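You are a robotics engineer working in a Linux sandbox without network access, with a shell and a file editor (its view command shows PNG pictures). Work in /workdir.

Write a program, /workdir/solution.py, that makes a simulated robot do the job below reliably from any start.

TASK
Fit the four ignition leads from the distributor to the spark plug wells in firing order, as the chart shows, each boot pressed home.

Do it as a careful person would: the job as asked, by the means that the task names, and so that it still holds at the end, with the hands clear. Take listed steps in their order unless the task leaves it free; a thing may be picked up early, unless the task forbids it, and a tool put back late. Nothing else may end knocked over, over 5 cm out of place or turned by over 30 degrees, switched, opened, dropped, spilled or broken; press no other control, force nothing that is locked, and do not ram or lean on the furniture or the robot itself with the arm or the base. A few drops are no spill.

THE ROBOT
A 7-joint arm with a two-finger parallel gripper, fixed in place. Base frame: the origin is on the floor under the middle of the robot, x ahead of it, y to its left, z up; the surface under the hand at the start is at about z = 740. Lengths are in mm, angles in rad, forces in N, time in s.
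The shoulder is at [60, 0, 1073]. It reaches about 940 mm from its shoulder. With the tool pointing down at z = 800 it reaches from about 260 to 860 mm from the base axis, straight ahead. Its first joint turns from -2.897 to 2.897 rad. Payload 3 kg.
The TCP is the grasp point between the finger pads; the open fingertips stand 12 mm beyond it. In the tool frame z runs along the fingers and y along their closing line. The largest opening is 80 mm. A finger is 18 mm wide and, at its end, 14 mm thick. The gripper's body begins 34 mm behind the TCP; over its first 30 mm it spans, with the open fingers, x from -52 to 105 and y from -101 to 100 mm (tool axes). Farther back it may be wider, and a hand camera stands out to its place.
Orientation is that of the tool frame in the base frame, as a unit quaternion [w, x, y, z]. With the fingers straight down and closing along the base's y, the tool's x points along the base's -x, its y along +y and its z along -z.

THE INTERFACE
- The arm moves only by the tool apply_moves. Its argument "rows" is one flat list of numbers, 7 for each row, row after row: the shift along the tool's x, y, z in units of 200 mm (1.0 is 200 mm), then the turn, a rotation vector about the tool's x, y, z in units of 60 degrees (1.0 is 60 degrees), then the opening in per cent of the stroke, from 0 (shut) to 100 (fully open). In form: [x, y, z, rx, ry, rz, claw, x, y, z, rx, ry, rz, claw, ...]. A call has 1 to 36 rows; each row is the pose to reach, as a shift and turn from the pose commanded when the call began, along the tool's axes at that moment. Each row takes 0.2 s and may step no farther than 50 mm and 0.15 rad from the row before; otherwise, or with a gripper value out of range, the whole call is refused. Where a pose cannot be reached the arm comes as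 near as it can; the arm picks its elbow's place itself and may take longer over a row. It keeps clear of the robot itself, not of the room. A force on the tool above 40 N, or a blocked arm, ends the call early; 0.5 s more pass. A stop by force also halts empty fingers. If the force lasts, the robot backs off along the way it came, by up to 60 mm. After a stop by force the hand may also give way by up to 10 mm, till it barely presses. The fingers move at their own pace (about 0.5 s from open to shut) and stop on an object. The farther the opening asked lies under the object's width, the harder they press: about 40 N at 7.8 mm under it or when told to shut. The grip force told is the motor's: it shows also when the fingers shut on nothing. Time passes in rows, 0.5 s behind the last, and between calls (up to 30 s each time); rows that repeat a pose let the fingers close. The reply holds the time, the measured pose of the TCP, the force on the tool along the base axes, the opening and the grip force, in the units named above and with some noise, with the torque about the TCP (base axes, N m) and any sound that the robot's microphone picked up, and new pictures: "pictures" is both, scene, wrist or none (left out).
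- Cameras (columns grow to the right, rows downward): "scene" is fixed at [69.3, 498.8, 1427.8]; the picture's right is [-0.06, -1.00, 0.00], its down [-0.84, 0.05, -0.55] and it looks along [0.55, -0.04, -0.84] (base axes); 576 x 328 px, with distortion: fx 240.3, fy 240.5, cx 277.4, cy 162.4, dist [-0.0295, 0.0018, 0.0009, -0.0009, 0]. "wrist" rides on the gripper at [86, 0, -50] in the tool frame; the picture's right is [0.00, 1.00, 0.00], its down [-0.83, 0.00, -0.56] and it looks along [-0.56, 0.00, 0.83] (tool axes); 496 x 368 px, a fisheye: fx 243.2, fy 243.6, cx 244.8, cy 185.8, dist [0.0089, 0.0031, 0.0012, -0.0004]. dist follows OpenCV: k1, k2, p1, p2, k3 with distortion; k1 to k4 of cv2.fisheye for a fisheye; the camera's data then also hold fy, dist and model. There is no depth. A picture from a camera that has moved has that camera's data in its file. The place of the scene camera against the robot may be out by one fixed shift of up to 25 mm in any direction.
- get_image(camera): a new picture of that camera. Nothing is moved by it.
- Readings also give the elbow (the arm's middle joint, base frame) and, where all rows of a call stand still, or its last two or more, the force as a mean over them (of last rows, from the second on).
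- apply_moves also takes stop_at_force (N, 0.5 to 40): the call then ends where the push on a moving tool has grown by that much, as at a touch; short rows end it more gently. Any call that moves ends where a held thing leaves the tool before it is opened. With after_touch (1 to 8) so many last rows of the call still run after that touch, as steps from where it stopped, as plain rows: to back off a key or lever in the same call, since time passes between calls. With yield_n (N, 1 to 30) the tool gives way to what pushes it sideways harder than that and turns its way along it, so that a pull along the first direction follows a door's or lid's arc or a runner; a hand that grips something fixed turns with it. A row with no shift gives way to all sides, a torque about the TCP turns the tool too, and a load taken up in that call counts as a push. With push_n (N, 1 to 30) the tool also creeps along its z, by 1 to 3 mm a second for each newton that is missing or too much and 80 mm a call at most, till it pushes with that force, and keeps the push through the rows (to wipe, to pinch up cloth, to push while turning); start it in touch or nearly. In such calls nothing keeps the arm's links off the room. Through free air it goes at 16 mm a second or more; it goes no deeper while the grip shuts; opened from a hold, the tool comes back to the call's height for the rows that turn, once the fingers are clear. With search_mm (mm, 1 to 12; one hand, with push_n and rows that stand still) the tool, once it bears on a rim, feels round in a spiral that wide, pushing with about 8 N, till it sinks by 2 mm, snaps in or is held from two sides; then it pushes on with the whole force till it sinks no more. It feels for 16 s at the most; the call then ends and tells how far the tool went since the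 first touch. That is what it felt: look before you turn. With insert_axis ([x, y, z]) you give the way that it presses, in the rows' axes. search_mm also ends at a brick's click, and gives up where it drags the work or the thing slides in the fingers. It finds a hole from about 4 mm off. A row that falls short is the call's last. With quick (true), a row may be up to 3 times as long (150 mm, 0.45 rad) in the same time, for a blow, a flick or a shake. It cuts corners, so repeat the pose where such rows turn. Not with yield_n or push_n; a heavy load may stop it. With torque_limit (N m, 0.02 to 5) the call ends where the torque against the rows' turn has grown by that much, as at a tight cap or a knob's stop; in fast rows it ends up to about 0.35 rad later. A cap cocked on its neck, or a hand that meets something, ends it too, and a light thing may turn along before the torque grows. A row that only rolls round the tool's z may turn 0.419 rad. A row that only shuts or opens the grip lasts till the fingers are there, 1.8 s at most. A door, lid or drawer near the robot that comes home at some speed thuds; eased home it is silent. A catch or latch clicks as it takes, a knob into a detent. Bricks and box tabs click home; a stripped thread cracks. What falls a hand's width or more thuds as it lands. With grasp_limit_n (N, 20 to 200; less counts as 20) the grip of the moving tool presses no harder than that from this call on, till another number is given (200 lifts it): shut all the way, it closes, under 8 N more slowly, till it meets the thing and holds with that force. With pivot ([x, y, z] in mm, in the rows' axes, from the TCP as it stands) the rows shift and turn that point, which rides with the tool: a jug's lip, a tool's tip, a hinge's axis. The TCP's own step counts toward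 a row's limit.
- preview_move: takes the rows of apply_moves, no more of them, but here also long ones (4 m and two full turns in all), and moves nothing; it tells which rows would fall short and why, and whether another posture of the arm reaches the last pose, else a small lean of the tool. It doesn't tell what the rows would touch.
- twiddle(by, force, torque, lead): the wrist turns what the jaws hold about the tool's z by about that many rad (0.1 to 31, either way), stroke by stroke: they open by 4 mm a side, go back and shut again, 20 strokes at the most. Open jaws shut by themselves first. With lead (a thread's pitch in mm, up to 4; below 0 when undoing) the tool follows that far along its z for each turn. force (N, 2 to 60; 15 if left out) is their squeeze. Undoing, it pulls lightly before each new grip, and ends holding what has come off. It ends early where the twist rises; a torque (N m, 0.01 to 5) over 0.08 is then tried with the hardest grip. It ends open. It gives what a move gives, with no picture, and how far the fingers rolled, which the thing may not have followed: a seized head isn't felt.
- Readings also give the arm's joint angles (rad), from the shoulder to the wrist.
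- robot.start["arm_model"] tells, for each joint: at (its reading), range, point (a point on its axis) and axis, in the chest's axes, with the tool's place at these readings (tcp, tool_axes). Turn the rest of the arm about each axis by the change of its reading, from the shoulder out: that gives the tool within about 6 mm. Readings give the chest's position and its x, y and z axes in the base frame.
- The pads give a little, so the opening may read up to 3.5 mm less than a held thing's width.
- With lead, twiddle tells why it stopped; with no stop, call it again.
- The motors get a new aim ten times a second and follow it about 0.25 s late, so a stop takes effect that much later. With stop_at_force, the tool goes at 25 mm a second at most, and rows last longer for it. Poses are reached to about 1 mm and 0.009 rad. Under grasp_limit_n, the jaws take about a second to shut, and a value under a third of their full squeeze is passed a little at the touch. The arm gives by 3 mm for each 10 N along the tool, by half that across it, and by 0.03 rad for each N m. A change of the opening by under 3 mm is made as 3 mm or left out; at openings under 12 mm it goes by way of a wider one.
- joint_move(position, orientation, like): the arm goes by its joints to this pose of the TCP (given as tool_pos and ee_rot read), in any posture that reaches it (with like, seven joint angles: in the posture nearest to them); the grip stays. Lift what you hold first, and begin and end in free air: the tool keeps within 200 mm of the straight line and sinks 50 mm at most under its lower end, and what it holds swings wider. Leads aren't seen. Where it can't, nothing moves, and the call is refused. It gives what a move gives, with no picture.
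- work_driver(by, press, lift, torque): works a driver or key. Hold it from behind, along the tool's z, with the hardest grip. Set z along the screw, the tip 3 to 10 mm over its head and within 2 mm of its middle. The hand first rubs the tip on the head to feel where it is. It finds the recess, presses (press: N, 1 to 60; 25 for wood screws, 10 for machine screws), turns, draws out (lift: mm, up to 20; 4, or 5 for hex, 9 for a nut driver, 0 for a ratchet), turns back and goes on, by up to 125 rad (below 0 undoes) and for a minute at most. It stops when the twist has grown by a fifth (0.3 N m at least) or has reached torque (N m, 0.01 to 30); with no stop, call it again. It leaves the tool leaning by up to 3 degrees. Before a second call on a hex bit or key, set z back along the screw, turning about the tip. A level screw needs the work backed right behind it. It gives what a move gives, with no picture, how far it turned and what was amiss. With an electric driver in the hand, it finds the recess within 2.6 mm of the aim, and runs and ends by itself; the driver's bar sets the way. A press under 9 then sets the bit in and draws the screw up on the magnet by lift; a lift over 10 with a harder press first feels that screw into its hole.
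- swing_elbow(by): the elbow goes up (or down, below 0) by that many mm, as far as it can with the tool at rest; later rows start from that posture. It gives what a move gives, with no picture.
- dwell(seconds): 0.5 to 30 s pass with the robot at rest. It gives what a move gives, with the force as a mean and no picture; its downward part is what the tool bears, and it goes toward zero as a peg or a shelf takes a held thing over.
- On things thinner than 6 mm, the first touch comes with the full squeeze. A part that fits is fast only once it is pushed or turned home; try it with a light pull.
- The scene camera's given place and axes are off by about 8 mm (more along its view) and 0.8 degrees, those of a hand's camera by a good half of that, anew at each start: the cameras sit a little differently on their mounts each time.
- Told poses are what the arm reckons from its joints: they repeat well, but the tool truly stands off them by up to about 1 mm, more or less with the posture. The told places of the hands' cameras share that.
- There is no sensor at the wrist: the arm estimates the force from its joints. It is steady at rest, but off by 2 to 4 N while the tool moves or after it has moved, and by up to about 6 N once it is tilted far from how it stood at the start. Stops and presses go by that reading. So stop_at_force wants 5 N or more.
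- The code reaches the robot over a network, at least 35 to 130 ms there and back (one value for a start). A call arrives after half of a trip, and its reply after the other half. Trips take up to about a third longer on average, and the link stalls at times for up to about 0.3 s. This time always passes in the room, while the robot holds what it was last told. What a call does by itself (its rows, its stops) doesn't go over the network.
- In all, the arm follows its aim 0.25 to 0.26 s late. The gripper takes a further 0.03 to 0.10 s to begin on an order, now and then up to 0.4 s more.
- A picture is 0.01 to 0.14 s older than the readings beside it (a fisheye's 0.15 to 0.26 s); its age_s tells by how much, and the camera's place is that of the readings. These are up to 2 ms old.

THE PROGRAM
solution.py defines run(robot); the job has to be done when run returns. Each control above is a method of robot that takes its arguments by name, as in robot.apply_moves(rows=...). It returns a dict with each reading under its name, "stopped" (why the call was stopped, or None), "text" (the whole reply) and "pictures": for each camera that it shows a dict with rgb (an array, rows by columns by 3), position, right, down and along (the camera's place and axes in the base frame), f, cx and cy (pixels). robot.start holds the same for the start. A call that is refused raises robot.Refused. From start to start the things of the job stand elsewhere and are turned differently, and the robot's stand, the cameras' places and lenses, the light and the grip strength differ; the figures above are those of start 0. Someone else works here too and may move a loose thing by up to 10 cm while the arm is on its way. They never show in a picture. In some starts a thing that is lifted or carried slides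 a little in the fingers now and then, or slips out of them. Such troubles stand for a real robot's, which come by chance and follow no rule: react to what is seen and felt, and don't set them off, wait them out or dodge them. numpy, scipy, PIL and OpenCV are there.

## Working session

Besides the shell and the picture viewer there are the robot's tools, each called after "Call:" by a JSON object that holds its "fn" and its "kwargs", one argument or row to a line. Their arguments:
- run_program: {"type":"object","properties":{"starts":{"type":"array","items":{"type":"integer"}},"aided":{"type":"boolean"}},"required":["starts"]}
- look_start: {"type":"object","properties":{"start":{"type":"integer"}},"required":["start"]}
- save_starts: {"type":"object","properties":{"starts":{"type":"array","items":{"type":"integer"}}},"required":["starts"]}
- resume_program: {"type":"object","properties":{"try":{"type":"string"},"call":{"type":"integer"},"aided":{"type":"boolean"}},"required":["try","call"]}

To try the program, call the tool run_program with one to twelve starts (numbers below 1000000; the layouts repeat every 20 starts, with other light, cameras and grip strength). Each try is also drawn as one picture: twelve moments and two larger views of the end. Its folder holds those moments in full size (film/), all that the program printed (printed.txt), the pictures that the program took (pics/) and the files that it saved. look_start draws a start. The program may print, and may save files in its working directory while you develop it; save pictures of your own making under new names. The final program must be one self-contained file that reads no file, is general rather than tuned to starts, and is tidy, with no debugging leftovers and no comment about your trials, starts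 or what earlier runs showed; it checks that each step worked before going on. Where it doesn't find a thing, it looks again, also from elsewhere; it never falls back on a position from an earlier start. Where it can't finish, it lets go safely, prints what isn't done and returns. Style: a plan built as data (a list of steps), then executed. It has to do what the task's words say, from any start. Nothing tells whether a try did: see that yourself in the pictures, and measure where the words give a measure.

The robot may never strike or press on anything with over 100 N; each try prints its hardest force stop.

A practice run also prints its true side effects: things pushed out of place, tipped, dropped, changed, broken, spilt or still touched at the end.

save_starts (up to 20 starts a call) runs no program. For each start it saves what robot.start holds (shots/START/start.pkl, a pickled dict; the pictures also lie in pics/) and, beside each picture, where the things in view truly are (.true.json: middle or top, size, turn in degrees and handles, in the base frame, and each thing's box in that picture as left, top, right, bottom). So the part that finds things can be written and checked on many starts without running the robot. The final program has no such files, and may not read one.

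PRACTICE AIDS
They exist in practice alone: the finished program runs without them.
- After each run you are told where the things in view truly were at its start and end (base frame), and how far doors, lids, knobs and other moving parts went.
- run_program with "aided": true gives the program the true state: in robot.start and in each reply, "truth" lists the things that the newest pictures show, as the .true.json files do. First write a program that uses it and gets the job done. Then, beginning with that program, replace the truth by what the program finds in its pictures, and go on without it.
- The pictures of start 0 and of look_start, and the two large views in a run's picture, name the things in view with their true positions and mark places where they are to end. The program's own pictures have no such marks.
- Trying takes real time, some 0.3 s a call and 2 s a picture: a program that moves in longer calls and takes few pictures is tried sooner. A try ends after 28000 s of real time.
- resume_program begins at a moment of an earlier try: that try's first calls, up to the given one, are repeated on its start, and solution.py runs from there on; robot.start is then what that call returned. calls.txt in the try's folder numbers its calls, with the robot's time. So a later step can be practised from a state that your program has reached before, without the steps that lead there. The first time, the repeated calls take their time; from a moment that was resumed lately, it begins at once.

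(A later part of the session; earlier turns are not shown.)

```bash
cd /workdir; cat src/h1_hand.py src/h2_scout.py
```

```text
# ---------------------------------------------------------------- handling

class Hand:
    """Carries out planned moves, and feels boots into their seats."""

    def __init__(self, arm, room):
        self.arm, self.room, self.planner = arm, room, Planner(arm, room)
        self.held = held_boot(PLUG, np.pi / 2, 0)  # the boot last taken, in the tool frame
        self.random = np.random.default_rng(0)
        self.repeating = False

    def variation(self, count):
        """Random numbers by which a repeated attempt differs from the first."""
        return self.random.normal(size=count) * self.repeating

    def reach(self, pose, joints):
        """Go through free air to a pose, in this posture."""
        arm = self.arm
        for skip in range(4):
            route = [arm.joints] + self.planner.routes(joints)[skip]
            stops = np.concatenate([np.linspace(a, b, 2 + int(np.abs((b - a) * [1, 1, 1, 1, 0.7, 1, 0.35]).max() / 1.2))[1:]
                                    for a, b in zip(route, route[1:])])
            poses = list(zip(*arm.kinematics.forward(stops)[:2]))[:-1] + [pose]
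            with suppress(arm.robot.Refused):
                for stop, posture in zip(poses, stops):
                    arm.swing_to(stop, posture)
                return
            note("   refused", posture)  # DEV
        raise Trouble("the arm found no way")

    def begin(self, moves):
        """Go to the start of the best of these moves that the arm can go through, and give that move."""
        costs = np.array([move.cost for move in moves]) + 4 * self.variation(len(moves))
        for index in np.argsort(costs)[:6]:
            note_plan(self, moves[index])  # DEV
            self.reach(moves[index].path[0], moves[index].joints)
            if self.arm.can_follow(moves[index].path):
                return moves[index]
        raise Trouble("the arm has no way to do it")

    def take(self, moves):
        """Begin one of these moves and close the fingers on its boot; gives that move."""
        arm = self.arm
        arm.set_jaws(jaw_opening(PLUG))
        move = self.begin(moves)
        ready, grasp = move.path[:2]
        boot = move.held.out_of(grasp)
        sight = Sight([arm.photo()], self.room.engine)
        note("   ready", sight.boot_match(boot.kind, boot.row[None]))  # DEV
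        if boot.kind is not CABLE and sight.boot_match(boot.kind, boot.row[None])[0] < 0.2:
            raise Trouble(f"the {boot.kind.name} is no longer where it was")
        arm.opening = jaw_opening(boot.kind)
        arm.travel([(grasp[0] + 0.3 * (ready[0] - grasp[0]), grasp[1])], step=12)
        arm.follow([grasp], step=4, stop_at_force=10)
        arm.photo()  # DEV
        if norm(arm.pose[0] - grasp[0]) > 5:
            raise Trouble("something is in the fingers' way")
        arm.set_jaws(0)
        if not boot.kind.radius - 1 < arm.width < 2 * boot.kind.radius + 1.5:
            arm.set_jaws(jaw_opening(boot.kind))
            raise Trouble(f"the fingers did not close on the {boot.kind.name} alone")
        self.held = boot.into(arm.pose)
        self.held.shoulder[1], self.held.axis = 0, unit(self.held.axis * [1, 0, 1])
        return move

    def carry(self, path):
        self.arm.travel(path, step=20, swivel=0.1, rest=2)
        if not self.arm.holding:
            raise Trouble("the lead slipped out of the fingers")

    def find_mouth(self, seat):
        """Dab the boot's tip where the seat's mouth most likely is, and learn from each touch, till it sinks in."""
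        arm, hunch, axes = self.arm, Hunch(self.held, seat), self.arm.pose[1]
        arm.photo(); note_truth("held", self.held.out_of(arm.pose))  # DEV
        for _ in range(22):
            home, axes = aligned(axes, self.held, seat)
            rim = home + seat.kind.tip_length * UP
            rise = max(seat.shoulder[2] + 3.5 - self.held.out_of(arm.pose).tip[2], 0)
            free = arm.follow([(arm.pose[0] + rise * UP, arm.pose[1]), (rim + 3.5 * UP, axes), (rim - DAB_DEPTH * UP, axes)],
                              step=2, swivel=0.04, stop_at_force=10)
            note("  try", (hunch.held.out_of(arm.pose).tip - seat.shoulder) @ np.array([np.cross(axes[:, 1], UP), axes[:, 1], UP]).T)  # DEV
            if not arm.holding:
                raise Trouble("the lead slipped out of the fingers")
            if not free:
                hunch.learn(arm.pose)
            if free or self.held.out_of(arm.pose).tip[2] < seat.shoulder[2] - 6:
                return
            self.held = hunch.best()
        raise Trouble("the boot found no way in")

    def press_home(self, seat, hold):
        """Press an entered boot down; True if it snaps. One that jams is let loose to right itself and taken anew."""
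        arm, snaps = self.arm, self.arm.snaps
        for force in (26, 30, 33, 33):
            place, axes = arm.pose
            way = np.linspace(place, place + UP * (seat.shoulder - self.held.out_of(arm.pose).shoulder), 20)
            free = clearance(self.room.solid_distance, way, axes[None], hand_balls(0)[1]) > 1.5
            arm.follow([(way[-1] - 12 * UP if free.all() else way[free.argmin()], axes)], step=2, stop_at_force=force)
            left = self.held.out_of(arm.pose).shoulder[2] - seat.shoulder[2]
            note("  press", self.held.out_of(arm.pose).shoulder - seat.shoulder, arm.snaps - snaps, arm.force)  # DEV
            if arm.snaps > snaps or not arm.holding:
                break
            if force > 26 or left < -2 or not free.all():
                arm.set_jaws(2 * seat.kind.radius + 5)
                arm.follow([aligned(axes, hold, seat.raised(np.clip(left, 4, seat.kind.tip_length)))], step=3, swivel=0.05, stop_at_force=10)
                arm.set_jaws(0)
                self.held = hold
        return arm.snaps > snaps

    def let_go(self):
        """Open the fingers and draw them off the boot."""
        arm = self.arm
        arm.set_jaws(max(arm.opening, 2 * self.held.kind.radius + 8))
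        place, axes = arm.pose
        hand = np.concatenate(hand_balls(arm.opening))
        for length, way in product((75, 40), unit([axes @ way_out(self.held), -axes[:, 2], UP - axes[:, 2], UP])):
            end = place + length * way
            if clearance(self.room.solid_distance, end[None], axes[None], hand)[0] > 5 and arm.can_follow([(end, axes)]):
                return arm.travel([(end, axes)], step=15, rest=1)

    def lay_down(self):
        """Lift the held lead clear and lay it on a free part of the table."""
        arm, planner = self.arm, self.planner
        place, axes = arm.pose
        self.carry(planner.through(arm.pose, (at_height(place, max(place[2], self.room.table + 200)), axes), planner.aloft(arm.pose)))
        move = self.begin(planner.layings(self.held, place))
        self.carry(move.path[:-1])
        arm.follow(move.path[-1:], step=4, stop_at_force=8)
        self.let_go()

    def put_back(self, move):
        """Take the held boot back along a move to where it was picked up."""
        place, axes = self.arm.pose
        passed = 2 + np.argmin([norm(pose[0] - place) for pose in move.path[2:-1]])
        self.carry([(place + 15 * UP, axes)] + move.path[passed:1:-1])
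        self.arm.follow([move.path[1]], step=4, stop_at_force=8)


# ---------------------------------------------------------------- looking

# Each sight is a target and the place to see it from, in the engine frame.
TABLE_SIGHTS = (((-380, 30, -60), (-380, -90, 220)), ((-330, 30, -60), (-170, -40, 230)), ((0, -20, 0), (0, -130, 330)),
                ((330, 30, -60), (170, -40, 230)), ((380, 30, -60), (380, -90, 220)))
ENGINE_SIGHTS = (((20, 40, 70), (190, -110, 250)), ((0, 50, 70), (0, -130, 330)),
                 ((-20, 40, 70), (-190, -110, 250)), ((0, 70, 70), (0, 70, 380)))
MEASURING_SIGHTS = ((-70, -10, 220), (-90, 20, 230), (0, -40, 190), (60, 0, 210), (90, 20, 230), (130, -25, 200))  # heading, tilt, range
HOME_WITHIN = 2.5


class Scout:
    """Takes the wrist camera round and keeps what is known of the room up to date."""

    def __init__(self, hand):
        self.hand, self.arm, self.room, self.planner = hand, hand.arm, hand.room, hand.planner
        self.engine_views = []

    def look(self, target, eye, axes=None):
        """A view of a target from near this eye point, in a list; none if there is no such place."""
        for pose, joints in self.planner.viewpoints(target, eye + 25 * self.hand.variation(3), axes):
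            self.hand.reach(pose, joints)
            if self.arm.opening < 80:
                self.arm.set_jaws(80)
            return [self.arm.photo()]
        return []

    def look_round(self, sights):
        sights = self.room.engine.world(sights)
        backward = norm(sights[-1, 1] - self.arm.pose[0]) < norm(sights[0, 1] - self.arm.pose[0])
        return [view for sight in sights[::-1 if backward else 1] for view in self.look(*sight)]

    def look_closely(self, target):
        toward = azimuth_of(self.arm.kinematics.shoulder - target)
        return [view for side in (-1.1, 1.1) for view in self.look(target, target + 130 * level(toward + side) + 150 * UP)]

    def engine_guesses(self):
        """Places where the engine may stand: in both cameras' pictures, then as the hand's camera goes round."""
        arm, kinematics = self.arm, self.arm.kinematics
        yield from sorted((spot_engine(arm.photo(camera)) for camera in ("wrist", "scene")), key=lambda found: -found[1])
        for bearing in span(-90, 90, 45) * DEG + 0.2 * self.hand.variation(1):
            place = at_height(kinematics.shoulder + 420 * level(bearing), TABLE_Z + HIGH + 30)
            arm.travel(self.planner.through(arm.pose, (place, lean(bearing, -0.2))))
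            yield spot_engine(arm.photo())

    def find_engine(self):
        for guess, score in self.engine_guesses():
            if score > 0.3:
                self.room.place(guess)
                for view in self.look_round([((0, 40, 0), (0, -20, 350))]):
                    engine, score = spot_engine(view)
                    note("engine", score)  # DEV
                    if score > 0.65:
                        return self.room.place(engine)
        raise Trouble("the engine is not in sight")

    def measure_engine(self):
        room, views = self.room, []
        target = room.engine.world([0, 40, 10])
        for heading, tilt, distance in MEASURING_SIGHTS:
            axes = lean(room.engine.azimuth + heading * DEG, tilt * DEG)
            views += self.look(target, target - distance * axes @ CAMERA_SIGHT, axes)
        views += self.look_round([((0, 140, 0), (0, -30, 300))])
        self.arm.mount, engine, room.sockets = calibrate(views, room.engine)
        room.place(engine, spot_chart(views, engine))
        self.engine_views = views

    def read_wiring(self):
        room, chart = self.room, self.room.chart
        views = self.engine_views
        views += self.look(chart.world([0, 30, 60]), chart.world([0, -230, 270]), lean(chart.azimuth, 15 * DEG))
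        wells, towers = room.sockets[:4], room.sockets[4:]
        first = collared_tower(views, towers)
        for number, cylinder in enumerate(read_chart(views, chart)):
            room.seats[number, PLUG] = Boot(PLUG, wells[cylinder - 1], -UP)
            room.seats[number, PIN] = Boot(PIN, towers[(first + number) % 4], -UP)

    def sight_of_free_boots(self, views, seated):
        return Sight([view.without([boot.corners() for boot in seated]) for view in views], self.room.engine)

    def places_on_engine(self):
        places = self.room.engine.world(lattice(span(-300, 300, 6), span(-180, 240, 6), span(-62, 82, 6)))
        return places[self.room.engine_distance(places) > 4]

    def survey_table(self):
        """Find the loose leads: on the table or, if one is missing there, on the engine. Gives the views."""
        room = self.room
        seated = [seat for key, seat in room.seats.items() if room.is_home(*key)]
        views = self.look_round(TABLE_SIGHTS)
        room.map_table(Sight(views, room.engine))
        places = room.engine.world(lattice(span(-680, 680, 5), span(-330, 330, 5), [-60]))
        places = places[room.engine_distance(places) > 0]
        room.loose = self.sight_of_free_boots(views, seated).leads_among(places)
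        if len(room.leads) < 4:
            views += self.look_round(ENGINE_SIGHTS)
            room.loose = self.sight_of_free_boots(views, seated).leads_among(np.concatenate([places, self.places_on_engine()]))
        note("  loose", ["".join(kind.name[0] for kind in lead.boots) + str(lead.side) for lead in room.loose]); note_state(self, "loose")  # DEV
        if not room.loose:
            raise Trouble("no loose lead is in sight")
        return views

    def study(self, lead, target, views):
        """Look closely at a place on a loose lead, and bring the lead's shape up to date."""
        sight = Sight(views + self.look_closely(target), self.room.engine)
        for kind, boot in lead.boots.items():
            boot, score = sight.search(kind, boot.row[None])[0]
            if score < 0.4:
                raise Trouble("the lead is no longer where it was")
            lead.boots[kind] = sight.laid_flat(sight.refine(boot))
            if kind is PLUG: note_truth("study", lead.boots[kind])  # DEV
        lead.line = sight.trace(*lead.boots.values())

    def watch_leads(self):
        """Look over the engine: see how deep each boot sits in its seat, and find those that are in none."""
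        room = self.room
        keys = [(number, kind) for number in room.fitted for kind in (PLUG, PIN)]
        views = self.look_round(ENGINE_SIGHTS)
        for number, kind in keys:
            if not room.is_home(number, kind):
                views += self.look_closely(room.fitted[number].boots[kind].tail)
        sight = Sight(views, room.engine)
        rises = {key: sight.standout(room.seats[key]) for key in keys if room.is_entered(*key)}
        entered = {key: room.seats[key] if rise < HOME_WITHIN else room.seats[key].raised(rise)
                   for key, rise in rises.items() if np.isfinite(rise)}
        for number, lead in list(room.fitted.items()):
            boots = [entered[key] for key in entered if key[0] == number]
            if len(boots) == 1:
                boots.append(self.free_end(self.sight_of_free_boots(views, entered.values()), boots[0]))
            if boots:
                lead.boots, lead.line = {boot.kind: boot for boot in boots}, sight.trace(*boots)
            else:
                room.loose.append(room.fitted.pop(number))
        note_state(self, "watch")  # DEV

    def free_end(self, sight, anchor):
        """The boot at the other end of the cable from this seated one."""
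        room, end = self.room, sight.trace(anchor)[-1]
        known = ball_distance([boot.balls() for lead in room.loose for boot in lead.boots.values()])
        places = self.places_on_engine()
        places = places[known(places) > 0]
        for reach in (130, CABLE_LENGTH):
            boots = sight.boots_among(places[norm(places - anchor.tail) < reach], [other_kind(anchor.kind)])
            if boots:
                boot = min(boots, key=lambda found: norm(found.tail - end))
                note("  free", room.engine.local(boot.tip), boot.axis @ room.engine.axes, "gap", norm(boot.tail - end), len(boots)); note_truth("free", boot)  # DEV
                return boot
        raise Trouble("the lead's free end is not in sight")
```

```bash
cd /workdir; cat src/i_job.py; cat build.py; cat dev/n.sh; cat dev/common.py
```

```text
# ---------------------------------------------------------------- the job

ATTEMPTS = 7


class Job:
    def __init__(self, robot):
        self.arm, self.room = Arm(robot), Room()
        self.hand = Hand(self.arm, self.room)
        self.scout, self.planner = Scout(self.hand), self.hand.planner
        self.put_down = None  # how to be rid of what is held, should its step fail

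    def fetch(self, seat):
        """Lift a loose lead by its plug boot in a hold for this well; one that lies badly is laid out first."""
        room, hand, planner = self.room, self.hand, self.planner
        holds = cache(partial(planner.well_holds, seat))
        self.put_down = hand.lay_down
        for _ in range(3):
            views = self.scout.survey_table()
            choices = [(lead, move) for lead in room.loose for move in planner.liftings(lead, holds(lead.side))[:1]]
            note("  choices", [(round(move.cost), round(room.burial(lead))) for lead, move in choices])  # DEV
            if not choices:
                raise Trouble("no lead can be taken")
            lead, move = min(choices, key=lambda choice: choice[1].cost + room.burial(choice[0]))
            self.scout.study(lead, move.path[1][0], views)
            move = hand.take(planner.liftings(lead, holds(lead.side)))
            room.loose.remove(lead)
            hand.carry(move.path[2:])
            if move.held in holds(lead.side):
                return lead
            self.arm.photo("scene"); note_hang(self.arm)  # DEV
            hand.lay_down()
        raise Trouble("no lead comes to lie well")

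    def bring_lead(self, number):
        """Put a loose lead's plug boot into its well, with the other boot standing on the cover beside it."""
        hand, seat = self.hand, self.room.seats[number, PLUG]
        side = self.fetch(seat).side
        move = hand.begin(self.planner.deliveries(seat, [hand.held], side, self.arm.pose[0]))
        top = sum(place[2] > move.path[0][0][2] - 1 for place, _ in move.path)
        hand.carry(move.path[:top])
        self.arm.photo(); note_hang(self.arm); note("  landing", self.room.engine.local(move.landing))  # DEV
        hand.carry(move.path[top:-1])
        hand.find_mouth(seat)
        pin = Boot(PIN, move.landing + PIN.tip_length * UP, -UP)
        self.room.fitted[number] = Lead({PIN: pin}, None)
        self.finish(number, PLUG, move)

    def move_free_end(self, number, kind):
        """Take the free boot of a lead whose other boot is seated, and put it into its seat."""
        hand, planner, lead, seat = self.hand, self.planner, self.room.fitted[number], self.room.seats[number, kind]
        boot, anchor = lead.boots[kind], lead.boots[other_kind(kind)]
        moves = planner.transfers(lead, boot, seat, anchor)
        if not moves or moves[0].cost > 150:
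            moves = planner.parkings(lead, boot, anchor) or moves
        move = hand.take(moves)
        self.put_down = partial(hand.put_back, move)
        hand.carry(move.path[2:-1])
        self.arm.photo("scene")  # DEV
        if move.held.kind is CABLE:
            hand.carry(move.path[-1:])
            return hand.let_go()
        hand.find_mouth(seat)
        self.finish(number, kind, move)

    def press_again(self, number):
        """Press those boots of a lead that stand in their seats but are not home."""
        room, lead = self.room, self.room.fitted[number]
        for kind, boot in lead.boots.items():
            if room.is_entered(number, kind) and not room.is_home(number, kind):
                self.finish(number, kind, self.hand.take(self.planner.pressings(lead, boot, room.seats[number, kind])))

    def finish(self, number, kind, move):
        """Press the held boot, which has entered its seat, home and let it go."""
        lead, seat = self.room.fitted[number], self.room.seats[number, kind]
        self.put_down = None
        lead.boots[kind], lead.line = seat.raised(HOME_WITHIN), arch(seat, lead.boots[other_kind(kind)])
        if self.hand.press_home(seat, move.held):
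            lead.boots[kind] = seat
        self.hand.let_go()

    def seat_boot(self, number, kind):
        """See to it that one boot of the lead with this place in the firing order is home."""
        room = self.room
        if number in room.fitted:
            self.scout.watch_leads()
        if number not in room.fitted:
            self.bring_lead(number)
        else:
            self.press_again(number)
            if not room.is_entered(number, kind):
                self.move_free_end(number, kind)
        if not room.is_home(number, kind):
            raise Trouble("the boot is not home yet")

    def check_boots(self):
        self.scout.watch_leads()
        for key in self.room.seats:
            if not self.room.is_home(*key):
                self.seat_boot(*key)
                raise Trouble("a boot had come loose")

    def stand_clear(self):
        kinematics = self.arm.kinematics
        bearing = azimuth_of(self.room.engine.origin - kinematics.shoulder)
        pose = at_height(kinematics.shoulder + 380 * level(bearing), self.room.table + HIGH + 60), lean(bearing, 0)
        self.hand.reach(pose, kinematics.postures(*stacked([[pose]]))[0][0])

    def recover(self):
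        """Put down what is held and get the fingers clear."""
        with suppress(Trouble, self.arm.robot.Refused):
            if self.arm.holding and self.put_down:
                self.put_down()
        with suppress(Trouble, self.arm.robot.Refused):
            if self.room.seats:
                self.hand.let_go()

    def attempt(self, step):
        """Carry out a step, again and a little differently where it goes wrong; True if it worked."""
        for count in range(ATTEMPTS):
            self.hand.repeating = count > 0
            TAG[0] = step.goal; note("STEP", step.goal, count, self.arm.reading["t"])  # DEV
            try:
                step.action(*step.arguments)
                return True
            except (Trouble, self.arm.robot.Refused) as trouble:
                print(f"{step.goal}: {trouble}")
                note("  TROUBLE", trouble); self.arm.photo(); self.arm.photo("scene")  # DEV
                self.recover()
        return False


@dataclass
class Step:
    goal: str
    action: Callable
    arguments: tuple = ()


def make_plan(job):
    plan = [Step("find the engine", job.scout.find_engine),
            Step("measure the wells and towers", job.scout.measure_engine),
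            Step("read the chart", job.scout.read_wiring)]
    for number, ordinal in enumerate(("first", "second", "third", "fourth")):
        plan += [Step(f"seat the {ordinal} lead's {kind.name}", job.seat_boot, (number, kind)) for kind in (PLUG, PIN)]
    return plan + [Step("check all boots", job.check_boots), Step("stand clear", job.stand_clear)]


def run(robot):
    job = Job(robot)
    plan = make_plan(job)
    for index, step in enumerate(plan):
        if not job.attempt(step):
            print("Not done:", "; ".join(left.goal for left in plan[index:]))
            return
    print("All four leads are fitted.")
"""python build.py [dev|final] [extra files...]: joins src/ into solution.py (or lib.py for offline use)"""
import sys,glob,re
mode=sys.argv[1]; extra=sys.argv[2:]
text=''.join(open(f).read() for f in sorted(glob.glob('/workdir/src/*.py')))
if mode=='final':
    text=''.join(l for l in text.splitlines(True) if not l.rstrip().endswith('# DEV'))
else:
    text+='\n'+open('/workdir/dev/hooks.py').read()+''.join('\n'+open(f).read() for f in extra)
open('/workdir/lib.py' if mode=='lib' else '/workdir/solution.py','w').write(text.rstrip()+'\n')
#!/bin/bash
# compact notes: n.sh run starts...
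r=$1; shift
for s in "$@"; do echo "=== $s"; grep -v -E '^   (mv|pic|options)|^    (found|standout)|^calib|^chart|^read |^collar|^engine' /workdir/runs/${r}_start$s/notes.txt | sed -E 's/ +/ /g; s/\[ /[/g; s/ \]/]/g; s/seat the //; s/lead.s //; s/ boot / /' | awk '/^ try/{sub(/^ try/,""); t=t $0; n++; next} {if(t!=""){print " try" n t; t="";n=0}; print} END{if(t!="")print " try" t}' | cut -c1-${W:-200}; done
import sys; sys.path.insert(0,'/workdir')
from lib import *
import lib,tools,pickle,glob,time
def states(folder):
    f=open(folder+'/state.pkl','rb'); out=[]
    while True:
        try: out.append(pickle.load(f))
        except EOFError: return out
def get(name):
    folder='/workdir/runs/'+name.replace('_','_start'); V=read_log(folder); S=states(folder)
    for v in V:
        if v.tool is not None: v.remount(np.append(S[0]['mount'],0)[:7])
    return V,S,Frame(*S[0]['engine'])
def quiet(): lib.note=lambda *a:None
def truth_of(views,boot):
    T=[t for v in views if v.truth for t in v.truth if ('spark' if boot.kind is PLUG else 'distributor') in t['name']]
    c=boot.at(-3 if boot.kind is PLUG else -9.5); t=min(T,key=lambda t:norm(c-t['centre']))
    return c-t['centre'],t
def draw(view,boots,scale=4,size=60,gamma=0.6,lines=()):
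    c=view.project(boots[0].at(-5)); im=np.asarray(view.picture['rgb'])
    M=np.array([[scale,0,scale*(size-c[0])],[0,scale,scale*(size-c[1])]]); o=cv2.warpAffine(im,M,(2*size*scale,)*2,flags=cv2.INTER_CUBIC)
    o=(255*(o/255.)**gamma).astype(np.uint8)
    for b,col in zip(boots,((255,255,0),(0,255,255),(255,0,255),(0,255,0))*4):
        P,_,u=outline(b,view)
        for p in view.project(P[u>0])@M[:,:2].T+M[:,2]: cv2.circle(o,tuple(np.round(p).astype(int)),1,col,-1)
    for l in lines:
        for p in view.project(l)@M[:,:2].T+M[:,2]: cv2.circle(o,tuple(np.round(p).astype(int)),1,(255,255,255),-1)
    return o
```

```bash
cd /workdir; sed -n 122,205p src/g_plan.py
```

```text
        fingers, body = hand_balls(jaw_opening(boot.kind))
        hand = np.concatenate([fingers, body])
        boots, cables, own = room.boot_distance(but=boot), room.cable_distance(but=lead), ball_distance([lead.cable_balls()])
        options = []
        for held, price in holds.items():
            places, axes = poses_round(held, boot, 7.5)
            way = APPROACH * axes @ way_out(held)
            body_gap, finger_gap = (swept(room.solid_distance, places, axes, part, way).min(0) for part in (body, fingers))
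            free = (body_gap > 3) & (finger_gap > 0.8)
            places, axes, way = places[free], axes[free], way[free]
            cost = (price + norm(held.at(-GRIP_BACK)) / 2 + shortfall(body_gap[free], 8) + 5 * shortfall(finger_gap[free], 2.5)
                    + 6 * shortfall(swept(boots, places, axes, hand, way).min(0), 4)
                    + 1.5 * shortfall(swept(own, places, axes, hand, way), 3).sum(0)
                    + 0.3 * shortfall(swept(cables, places, axes, body, way), 5).sum(0)
                    + 3 * shortfall(clearance(cables, places, axes, np.concatenate([fingers, hand_balls(0)[0]])), 3))
            options += [Option(held, pose, total) for *pose, total in zip(places, axes, cost)]
        return self.within_reach(options)

    def seatings(self, seat, holds, lead=None, boot=None):
        """The ways to hold a boot, in these holds, as it goes down into its seat."""
        room = self.room
        fingers, body = hand_balls(2 * seat.kind.radius + 6)
        hand = np.concatenate([fingers, body])
        boots, cables = room.boot_distance(but=boot), room.cable_distance(but=lead)
        options = []
        for held in holds:
            places, axes = poses_round(held, seat, 7.5)
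            way = 40 * axes @ way_out(held)
            gap = clearance(room.solid_distance, places, axes, body)
            cost = (shortfall(gap, 15) + shortfall(clearance(room.solid_distance, places + way, axes, body), 5) / 4
                    + 8 * shortfall(clearance(boots, places, axes, hand), 4)
                    + 0.25 * shortfall(swept(cables, places, axes, hand, 110 * UP), 8).sum(0))
            options += [Option(held, pose, price) for *pose, price, free in zip(places, axes, cost, gap > 4) if free]
        return self.within_reach(options)

    def through(self, *poses):
        """A path through these poses with knots close together."""
        path = [poses[0]]
        for start, goal in zip(poses, poses[1:]):
            length = norm(goal[0] - start[0]) / 35 + norm(rotvec_of(start[1].T @ goal[1])) / 0.25
            path += self.kinematics.arc(start, goal, int(length) + 1)
        return path

    def workable(self, moves):
        """Those moves that the arm can go through, each with its posture, the best first."""
        if not moves:
            return []
        longest = max(len(move.path) for move in moves)
        places, axes = stacked([move.path + move.path[-1:] * (longest - len(move.path)) for move in moves])
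        for move, *path, posture, ease in zip(moves, places, axes, *self.kinematics.postures(places, axes)):
            free = clearance(self.room.solid_distance, *path, hand_balls(0)[1]).min() > 3
            move.joints = posture
            move.cost += 60 * shortfall(ease, 0.3) if ease > 0.08 and free else np.inf
        return sorted((move for move in moves if np.isfinite(move.cost)), key=lambda move: move.cost)

    def aloft(self, pose):
        """A pose high over this one, with the fingers down, and drawn toward the engine if it is far out."""
        place, axes = pose
        way = np.linspace(place, self.room.engine.world([0, -90, 0]), 30)
        near = np.append(norm((way - self.kinematics.shoulder)[:-1, :2]) < 660, True)
        return at_height(way[near.argmax()], self.room.table + HIGH), turn(swing(axes[:, 2], -UP)) @ axes

    def pickups(self, lead, boot, holds):
        """Moves that lift a loose lead by a boot."""
        grasps = sorted(self.grasps(lead, boot, holds), key=lambda grasp: grasp.cost)[:16]
        return self.workable([Move(grasp.held, [grasp.ready] + self.through(grasp.pose, grasp.hover, self.aloft(grasp.pose)),
                                   grasp.cost) for grasp in grasps])

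    def layings(self, held, start):
        """Moves that lay a lifted lead on a free part of the table, where it is easy to take."""
        room, shoulder, moves = self.room, self.kinematics.shoulder, []
        cases = lattice(span(-600, 600, 25), span(-250, 200, 25), span(-50, 50, 25) * DEG)
        spots = room.engine.world(cases * [1, 1, 0]) + (held.kind.radius + 1 - COVER_HEIGHT) * UP
        frames = np.column_stack([spots, azimuth_of(spots - shoulder) + cases[:, 2]])
        lead_area = placed(frames, lattice((-45, 0, 45), span(-30, 190, 44), [0]))
        hand_area = placed(frames, lattice((-105, 0, 105), span(-20, 140, 40), [45]))
        others = np.minimum(room.boot_distance()(lead_area), room.cable_distance()(lead_area))
        cost = (np.abs(norm((spots - shoulder)[:, :2]) - 500) / 8 + 8 * np.abs(cases[:, 2]) + norm((spots - start)[:, :2]) / 20
                + shortfall(room.table_margin(lead_area).min(1), 45) + shortfall(others, 25).sum(1) / 8
                + shortfall(room.solid_distance(hand_area).min(1), 20)
                + shortfall(room.engine_distance(lead_area).min(1), 20) / 2)
        for index in np.argsort(cost)[:30]:
            places, axes = poses_round(held, Boot(held.kind, spots[index], -level(frames[index, 3])), 90)
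            upper = (axes @ hand_side(held.axis))[:, 2].argmax()
```

```bash
cd /workdir; cat dev/hooks.py; cat dev/b1.py; cat dev/sub.py; cat dev/v1.py dev/v2.py dev/tr.py
```

```text
import pickle, time
LOG=[]; TAG=['']
def fmt(x):
    if isinstance(x,np.ndarray): return np.array2string(x,precision=2 if np.abs(x).max(initial=0)<10 else 1,suppress_small=True,max_line_width=250)
    if isinstance(x,(float,np.floating)): return f'{x:.2f}'
    return str(x)
OFFLINE=__name__=='lib'
def note(*a):
    s=' '.join(fmt(x) for x in a)
    if OFFLINE: print(s)
    else: open('notes.txt','a').write(s+'\n')
def note_move(arm,path):
    r=arm.reading
    note('   mv',r['t'],path[-1][0],'err',arm.pose[0]-path[-1][0],'F',arm.force.round(1),'w',arm.width,'q',np.array(r['joint angles']),(r['stopped'] or '')[:90],'HEARD '+str(r.get('heard')) if 'heard' in r['text'] else '')
def note_picture(arm,camera,picture,reply):
    d=dict(picture); d['rgb']=cv2.imencode('.png',np.asarray(d['rgb']))[1]
    note('   pic',len(LOG),camera,TAG[0])
    LOG.append(reply.get('truth'))
    pickle.dump(dict(picture=d,camera=camera,pose=arm.pose,width=arm.width,mount=arm.mount.copy(),truth=reply.get('truth'),tag=TAG[0],t=arm.reading['t']),open('pics.pkl','ab'))
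def read_log(folder):
    f=open(folder+'/pics.pkl','rb'); out=[]
    while True:
        try: d=pickle.load(f)
        except EOFError: return out
        d['picture']['rgb']=cv2.imdecode(d['picture']['rgb'],1)
        v=View(d['picture'],d['pose'],hand_outline(d['pose'],d['width'])).remount(np.append(d['mount'],0)[:7]) if d['camera']=='wrist' else View(d['picture'])
        v.tag=d['tag']; v.t=d['t']; v.truth=d.get('truth'); out.append(v)

def note_truth(tag,boot):
    T=[t for x in LOG[-1:] if x for t in x if ('spark' if boot.kind is PLUG else 'distributor') in t['name']]
    c=boot.at(-3 if boot.kind is PLUG else -9.5)
    if T:
        t=min(T,key=lambda t:norm(c-t['centre'])); note('  truth',tag,'est-true',c-t['centre'],'tilt',np.arccos(-boot.axis[2])/DEG,t.get('tilt'),'yaw',t.get('yaw'))
def note_state(job,tag):
    pickle.dump(dict(tag=tag,n=len(LOG),engine=(job.room.engine.origin,job.room.engine.azimuth),chart=(job.room.chart.origin,job.room.chart.azimuth),mount=job.arm.mount,
        leads=[({k.name:(b.shoulder,b.axis) for k,b in l.boots.items()},l.line) for l in job.room.leads]),open('state.pkl','ab'))
def describe(job,p):
    x=job.arm.kinematics.polar(p[0][None],p[1][None])[0]
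    return f"{job.room.engine.local(p[0]).round().astype(int).tolist()} h{wrap(x[0]+x[3]-job.room.engine.azimuth)/DEG:.0f} t{(x[4:6]/DEG).round().astype(int).tolist()}"
def note_plan(job,move):
    note("  move cost",move.cost,"alpha",round(np.arctan2(move.held.axis[0],move.held.axis[2])/DEG),move.held.shoulder,describe(job,move.path[1]),'->',describe(job,move.path[-1]),'q',move.joints)
def note_hang(arm):
    T=[t for x in LOG[-1:] if x for t in x if 'distributor' in t['name']]
    if T:
        t=min(T,key=lambda t:norm(arm.pose[0]-t['centre'])); y=unit(arm.pose[1][:,1]*[1,1,0])
        note('  hang ahead/left/up',(t['centre']-arm.pose[0])@np.array([np.cross(y,UP),y,UP]).T,'tilt',t.get('tilt'))
"""free-pin benchmark on logged watch states"""
from common import *
from multiprocessing import Pool
def run(name):
    out=[]; V,S,E=get(name); room=Room(); room.place(E); sc=[]
    lib.note=lambda *a: sc.append(round(float(a[-1]),2)) if 'found' in a[0] else None
    P=E.world(lattice(span(-300,300,6),span(-180,240,6),span(-62,82,6))); P=P[room.engine_distance(P)>4]
    for s in S:
        if s['tag']!='watch': continue
        n=s['n']; views=[v for v in V[n-8:n] if v.tool is not None and v.seen is not None and norm(v.masks[10].mean(0)-v.masks[13].mean(0))>85 and v.tag==V[n-1].tag]
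        T={(t['name'][0],*np.round(np.array(t['centre'])/4)):t for v in views for t in v.truth if 'boot' in t['name']}.values()
        seated=[];free=[]
        for t in T:
            c=E.local(np.array(t['centre'])); k=PLUG if t['name'][0]=='s' else PIN; Q=WELLS if k is PLUG else TOWERS; d=norm((Q-c)[:,:2])
            if d.min()<4: seated.append(Boot(k,E.world(Q[d.argmin()]),-UP))
            elif k is PIN and (t['tilt']<80 or c[2]>-59): free.append(t)
        if not free: continue
        t=free[-1]; sight=Sight([v.without([b.corners() for b in seated]) for v in views],E); sc.clear(); t0=time.time()
        B=sight.boots_among(P[norm(P-t['centre'])<130],[PIN])
        out.append(f"{name} t{views[-1].t} n{len(views)} true {E.local(np.array(t['centre'])).round()} {t['tilt']} "+(f"err {(B[0].at(-9.5)-t['centre']).round(1)} tilt {np.arccos(-B[0].axis[2])/DEG:.0f}" if B else 'NONE')+f" {sc} {time.time()-t0:.0f}s")
    return '\n'.join(out)
if __name__=='__main__':
    with Pool(2) as p:
        for o in p.imap(run,sys.argv[1:]): print(o)
def sub(p,*pairs):
    s=open('/workdir/'+p).read()
    for a,b in pairs:
        assert s.count(a)==1,(p,a,s.count(a))
        s=s.replace(a,b)
    open('/workdir/'+p,'w').write(s)
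import sys; sys.path.insert(0,'/workdir')
from lib import *
import tools
ims=[]
for a in sys.argv[1:]:
    if '_' in a: V=read_log('runs/'+a.replace('_','_start')); name=a
    else:
        im=np.asarray(V[int(a)].picture['rgb']).copy()
        im=(255*(im/255.)**0.75).astype(np.uint8)
        im=cv2.resize(im,(496,368),interpolation=cv2.INTER_CUBIC); cv2.putText(im,f'{name}:{a}',(3,14),0,0.5,(255,255,0)); ims.append(im)
tools.save('v.png',tools.tile(ims,3))
"""v2.py run_start state_index pic_offsets... : draws a logged state over pictures (offsets from the state's picture count)"""
from common import *
ims=[]
def overlay(v,s,scale=1.3):
    im=cv2.resize((255*(np.asarray(v.picture['rgb'])/255.)**0.7).astype(np.uint8),None,fx=scale,fy=scale,interpolation=cv2.INTER_CUBIC)
    for (boots,line),col in zip(s['leads'],((255,255,0),(0,255,255),(255,0,255),(0,255,0),(255,128,0),(255,255,255))):
        for p in v.project(line): cv2.circle(im,tuple(((p+.5)*scale).astype(int)),1,col,-1)
        for k,(sh,ax) in boots.items():
            b=Boot(PLUG if 'plug' in k else PIN,sh,ax); P=(v.project(np.array([b.tail,b.tip]))+.5)*scale
            cv2.line(im,*[tuple(p.astype(int)) for p in P],col,1)
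    return im
if __name__=='__main__':
    for a in sys.argv[1:]:
        if '_' in a: V,S,E=get(a); name=a
        elif a[0]=='s': s=S[int(a[1:])]
        elif a[0]=='t': s=min(S,key=lambda s:abs(V[s['n']-1].t-float(a[1:])))
        else:
            i=int(a) if int(a)>=0 else s['n']+int(a)
            im=overlay(V[i],s); cv2.putText(im,f'{name}:{i} t{V[i].t}',(3,14),0,0.5,(255,255,0)); ims.append(im)
    tools.save('v.png',tools.tile(ims,2))
"""tr.py run_start t0 t1: truth of boots on/near the engine per picture (engine frame)"""
from common import *
V,S,E=get(sys.argv[1]); last=None
for i,v in enumerate(V):
    if float(sys.argv[2])<=v.t<=float(sys.argv[3]):
        s=sorted((t['name'][0],*E.local(np.array(t['centre'])).round().astype(int).tolist(),t['tilt']) for t in v.truth if 'boot' in t['name'] and abs(E.local(np.array(t['centre']))[0])<float((sys.argv+[230])[4]))
        s=[x for x in s if not ((x[0]=='s' and abs(x[3]-3)<=1 and x[4]<3) or (x[0]=='d' and abs(x[3]-36)<=1 and x[4]<3))]
        if s!=last: print(i,v.t,' '.join('%s(%d,%d,%d t%d)'%x for x in s))
        last=s
```

```bash
cd /workdir; grep -n -E "STEP|TROUBLE|move cost|[0-9]{2}\.[0-9] N|force" runs/013_start5/notes.txt | grep -v "^.*mv.*grown" | tail -42 | sed -E 's/ +/ /g' | cut -c1-230; cat runs/013_start5/printed.txt | tail -12 | cut -c1-300
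```

```text
521: move cost 3.65 alpha 40 [ 6.6 0. 19.2] [305, -32, -53] h-17 t[0, 50] -> [305, -32, 305] h-17 t[0, 0] q [ 0.48 0.87 -0. 1.45 -0.01 1.69 -0.01]
531: move cost 25.11 alpha 40 [ 7. 0. 19.8] [293, -32, 306] h8 t[0, -7] -> [-36, -5, 20] h45 t[0, -40] q [ 0.48 -0.16 -0. 2.14 -0. 1.17 -0.43]
542: mv 685.80 [285.4 493.4 818.2] err [-0.2 0.1 28.7] F [-2.1 3.6 -0.1] w 17.80 q [ 1.37 0.35 -0.19 2.3 2.09 0.33 -2.38] stopped in row 9: the force on the tool changed by as much as was asked; the commanded pos 
544: mv 688.10 [285.2 493.5 818.2] err [-0.2 -0.5 27. ] F [-2.9 4.3 0.4] w 17.80 q [ 1.37 0.35 -0.19 2.29 2.1 0.33 -2.4 ] stopped in row 9: the force on the tool changed by as much as was asked; the commanded pos 
549: mv 694.30 [286.4 492.4 818.2] err [-0.3 -0.3 21.7] F [-3.9 -0.8 3.2] w 17.80 q [ 1.36 0.36 -0.19 2.3 2.11 0.36 -2.42] stopped in row 11: the force on the tool passed its limit at 41 N (the readings are from a 
554: mv 700.80 [286.2 493.3 818.2] err [-0.5 -0.5 17.3] F [-3.7 -1.9 2.2] w 17.80 q [ 1.36 0.38 -0.19 2.29 2.11 0.36 -2.42] stopped in row 11: the force on the tool passed its limit at 41 N (the readings are from a 
561: TROUBLE the boot is not home yet
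566:STEP seat the fourth lead's plug boot 1 712.00
607: move cost 4.38 alpha -60 [-15.5 0. 11.2] [-41, -2, 25] h180 t[0, 60] -> [-41, -2, 19] h180 t[0, 60] q [ 1.45 0.24 -0.15 2.56 -2.49 0.74 -0.21]
617: mv 770.30 [283.2 497.7 818. ] err [ 0.5 -0.2 12.1] F [-0.3 -1.1 -1.3] w 17.80 q [ 1.33 0.39 -0.1 2.38 -2.56 0.71 -0.19] stopped in row 9: the force on the tool changed by as much as was asked; the commanded pos HEARD snap
621:STEP seat the fourth lead's distributor boot 0 773.60
663: move cost 52.61 alpha -75 [-16.5 0. 12. ] [1, 26, 34] h-105 t[13, 56] -> [27, 141, 45] h-68 t[0, 75] q [0.55 0.44 0.17 2.15 1.15 1.06 0.88]
669: mv 833.70 [333.8 487.9 844.8] err [ 29.5 -27.6 17.2] F [ 3.8 -6.5 12.7] w 28.30 q [0.56 0.47 0.19 2.13 1.13 1.02 0.92] stopped in row 3: the force on the tool passed its limit at 43 N (the readings are from af 
671: TROUBLE something is in the fingers' way
676:STEP seat the fourth lead's distributor boot 1 836.80
719: move cost 49.37 alpha 50 [ 9.9 0. 17.8] [-3, 18, 38] h38 t[-8, -21] -> [25, 143, 45] h135 t[0, -50] q [ 1.5 0.18 -0.46 2.43 0.95 0.42 -1.23]
732: mv 911.40 [433.8 554. 863.2] err [0.4 0.52 9.61] F [0.6 1.7 3.6] w 14.80 q [ 0.95 1.11 -0.31 0.92 0.83 1.86 -2.5 ] stopped in row 9: the force on the tool changed by as much as was asked; the commanded pos 
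734: mv 914.20 [432.9 554. 864.2] err [-0.25 -0.58 8.26] F [0.9 1.9 3.8] w 14.80 q [ 0.94 1.1 -0.3 0.93 0.83 1.86 -2.5 ] stopped in row 10: the force on the tool changed by as much as was asked; the commanded po 
736: mv 917.00 [435.9 554. 864.2] err [0.4 0.01 8.72] F [-0.7 1.7 3.1] w 14.80 q [ 0.96 1.07 -0.31 0.98 0.8 1.81 -2.52] stopped in row 10: the force on the tool changed by as much as was asked; the commanded po 
738: mv 919.90 [431.5 554. 863.5] err [ 1.39 -0.27 8.48] F [1.5 0.9 2.7] w 14.80 q [ 0.91 1.14 -0.26 0.87 0.83 1.9 -2.48] stopped in row 11: the force on the tool changed by as much as was asked; the commanded po 
752: TROUBLE the boot is not home yet
764:STEP seat the fourth lead's distributor boot 2 939.40
806: move cost 36.49 alpha 40 [ 4.6 0. 21. ] [-39, 123, 55] h169 t[-30, -5] -> [11, -20, 96] h67 t[0, -40] q [ 1.23 0.93 -0.05 1.04 -0.33 1.54 -2.48]
815: mv 1000.40 [308.4 448.3 922.3] err [ 68.2 133.2 -30.6] F [ 2.6 2. -3.1] w 5.40 q [ 1.17 0.77 0.01 1.37 -0.38 1.38 -2.42] stopped in row 5: the force on the tool passed its limit at 48 N (the readings are from af 
816: TROUBLE the arm was stopped: stopped in row 5: the force on the tool passed its limit at 48 N (the readings are from after the stop); the commanded pose is now the measured one
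822: mv 1008.10 [385.7 635.7 928.9] err [ -4.3 -23.1 -19.6] F [ 0.3 -9. 0.4] w 14.80 q [ 1.18 0.9 0.02 1.1 -0.39 1.55 -2.46] stopped in row 6: the force on the tool passed its limit at 43 N (the readings are from af 
823:STEP seat the fourth lead's distributor boot 3 1008.10
824: mv 1010.10 [ 353.1 585.8 1115.1] err [ 21.1 8.9 -159. ] F [ -1.8 -16.1 -7.3] w 14.70 q [ 1.2 0.78 0. 1.19 -0.39 1.6 -1.93] the force on the tool passed its limit at 56 N (the readings are from after the stop); the 
825: TROUBLE the arm was stopped: the force on the tool passed its limit at 56 N (the readings are from after the stop); the commanded pose is now the measured one
830: mv 1012.50 [ 359.4 631.1 1017.6] err [ 10.5 -36.2 -58.5] F [ -1.4 -11.2 -5.2] w 14.80 q [ 1.2 0.8 0.01 1.15 -0.39 1.65 -1.93] stopped in row 3: the force on the tool passed its limit at 51 N (the readings are from af 
831:STEP seat the fourth lead's distributor boot 4 1012.50
832: mv 1014.40 [ 364.2 580.5 1097.4] err [ 6.8 0. -118.9] F [ 0.2 -10.5 -8. ] w 14.70 q [ 1.22 0.77 -0.05 1.15 -0.32 1.7 -1.53] the force on the tool passed its limit at 55 N (the readings are from after the stop); the 
833: TROUBLE the arm was stopped: the force on the tool passed its limit at 55 N (the readings are from after the stop); the commanded pose is now the measured one
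839: mv 1016.80 [ 364.2 601.9 1050.4] err [ 2.4 -23.8 -68.4] F [ -0.3 -10.2 -8.2] w 14.80 q [ 1.22 0.78 -0.04 1.11 -0.32 1.75 -1.54] stopped in row 3: the force on the tool passed its limit at 56 N (the readings are from af 
840:STEP seat the fourth lead's distributor boot 5 1016.80
841: mv 1018.70 [ 404.8 559.3 1067.5] err [-29.9 8.6 -79.4] F [-1.2 -5.8 -9. ] w 15.10 q [ 1.16 0.81 -0.02 1.04 -0.24 1.83 -1.09] the force on the tool passed its limit at 52 N (the readings are from after the stop); the 
842: TROUBLE the arm was stopped: the force on the tool passed its limit at 52 N (the readings are from after the stop); the commanded pose is now the measured one
849: mv 1021.40 [ 375.2 567.9 1063.2] err [ -1.8 -8.8 -54.1] F [-2. -8.8 -7.7] w 14.80 q [ 1.15 0.79 -0.01 1.03 -0.25 1.89 -1.1 ] stopped in row 4: the force on the tool passed its limit at 52 N (the readings are from af HEARD pop
850:STEP seat the fourth lead's distributor boot 6 1021.40
851: mv 1022.80 [ 368.2 595.3 1072.8] err [ 1.5 -30.5 -64.4] F [ -3.7 -12.2 -13. ] w 14.40 q [ 1.21 0.77 -0.04 1.08 -0.33 1.85 -0.99] the force on the tool passed its limit at 66 N (the readings are from after the stop); the 
852: TROUBLE the arm was stopped: the force on the tool passed its limit at 66 N (the readings are from after the stop); the commanded pose is now the measured one
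859: mv 1025.30 [ 370.9 564.1 1083.4] err [ -2.5 -6.8 -71.5] F [ 1. -9.9 -9.1] w 14.80 q [ 1.2 0.75 -0.03 1.1 -0.33 1.87 -0.99] stopped in row 3: the force on the tool passed its limit at 48 N (the readings are from af 
seat the third lead's distributor boot: the boot is not home yet
seat the fourth lead's plug boot: the boot is not home yet
seat the fourth lead's distributor boot: something is in the fingers' way
seat the fourth lead's distributor boot: the boot is not home yet
seat the fourth lead's distributor boot: the arm was stopped: stopped in row 5: the force on the tool passed its limit at 48 N (the readings are from after the stop); the commanded pose is now the measured one
seat the fourth lead's distributor boot: the arm was stopped: the force on the tool passed its limit at 56 N (the readings are from after the stop); the commanded pose is now the measured one
seat the fourth lead's distributor boot: the arm was stopped: the force on the tool passed its limit at 55 N (the readings are from after the stop); the commanded pose is now the measured one
seat the fourth lead's distributor boot: the arm was stopped: the force on the tool passed its limit at 52 N (the readings are from after the stop); the commanded pose is now the measured one
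seat the fourth lead's distributor boot: the arm was stopped: the force on the tool passed its limit at 66 N (the readings are from after the stop); the commanded pose is now the measured one
Not done: seat the fourth lead's distributor boot; check all boots; stand clear
```

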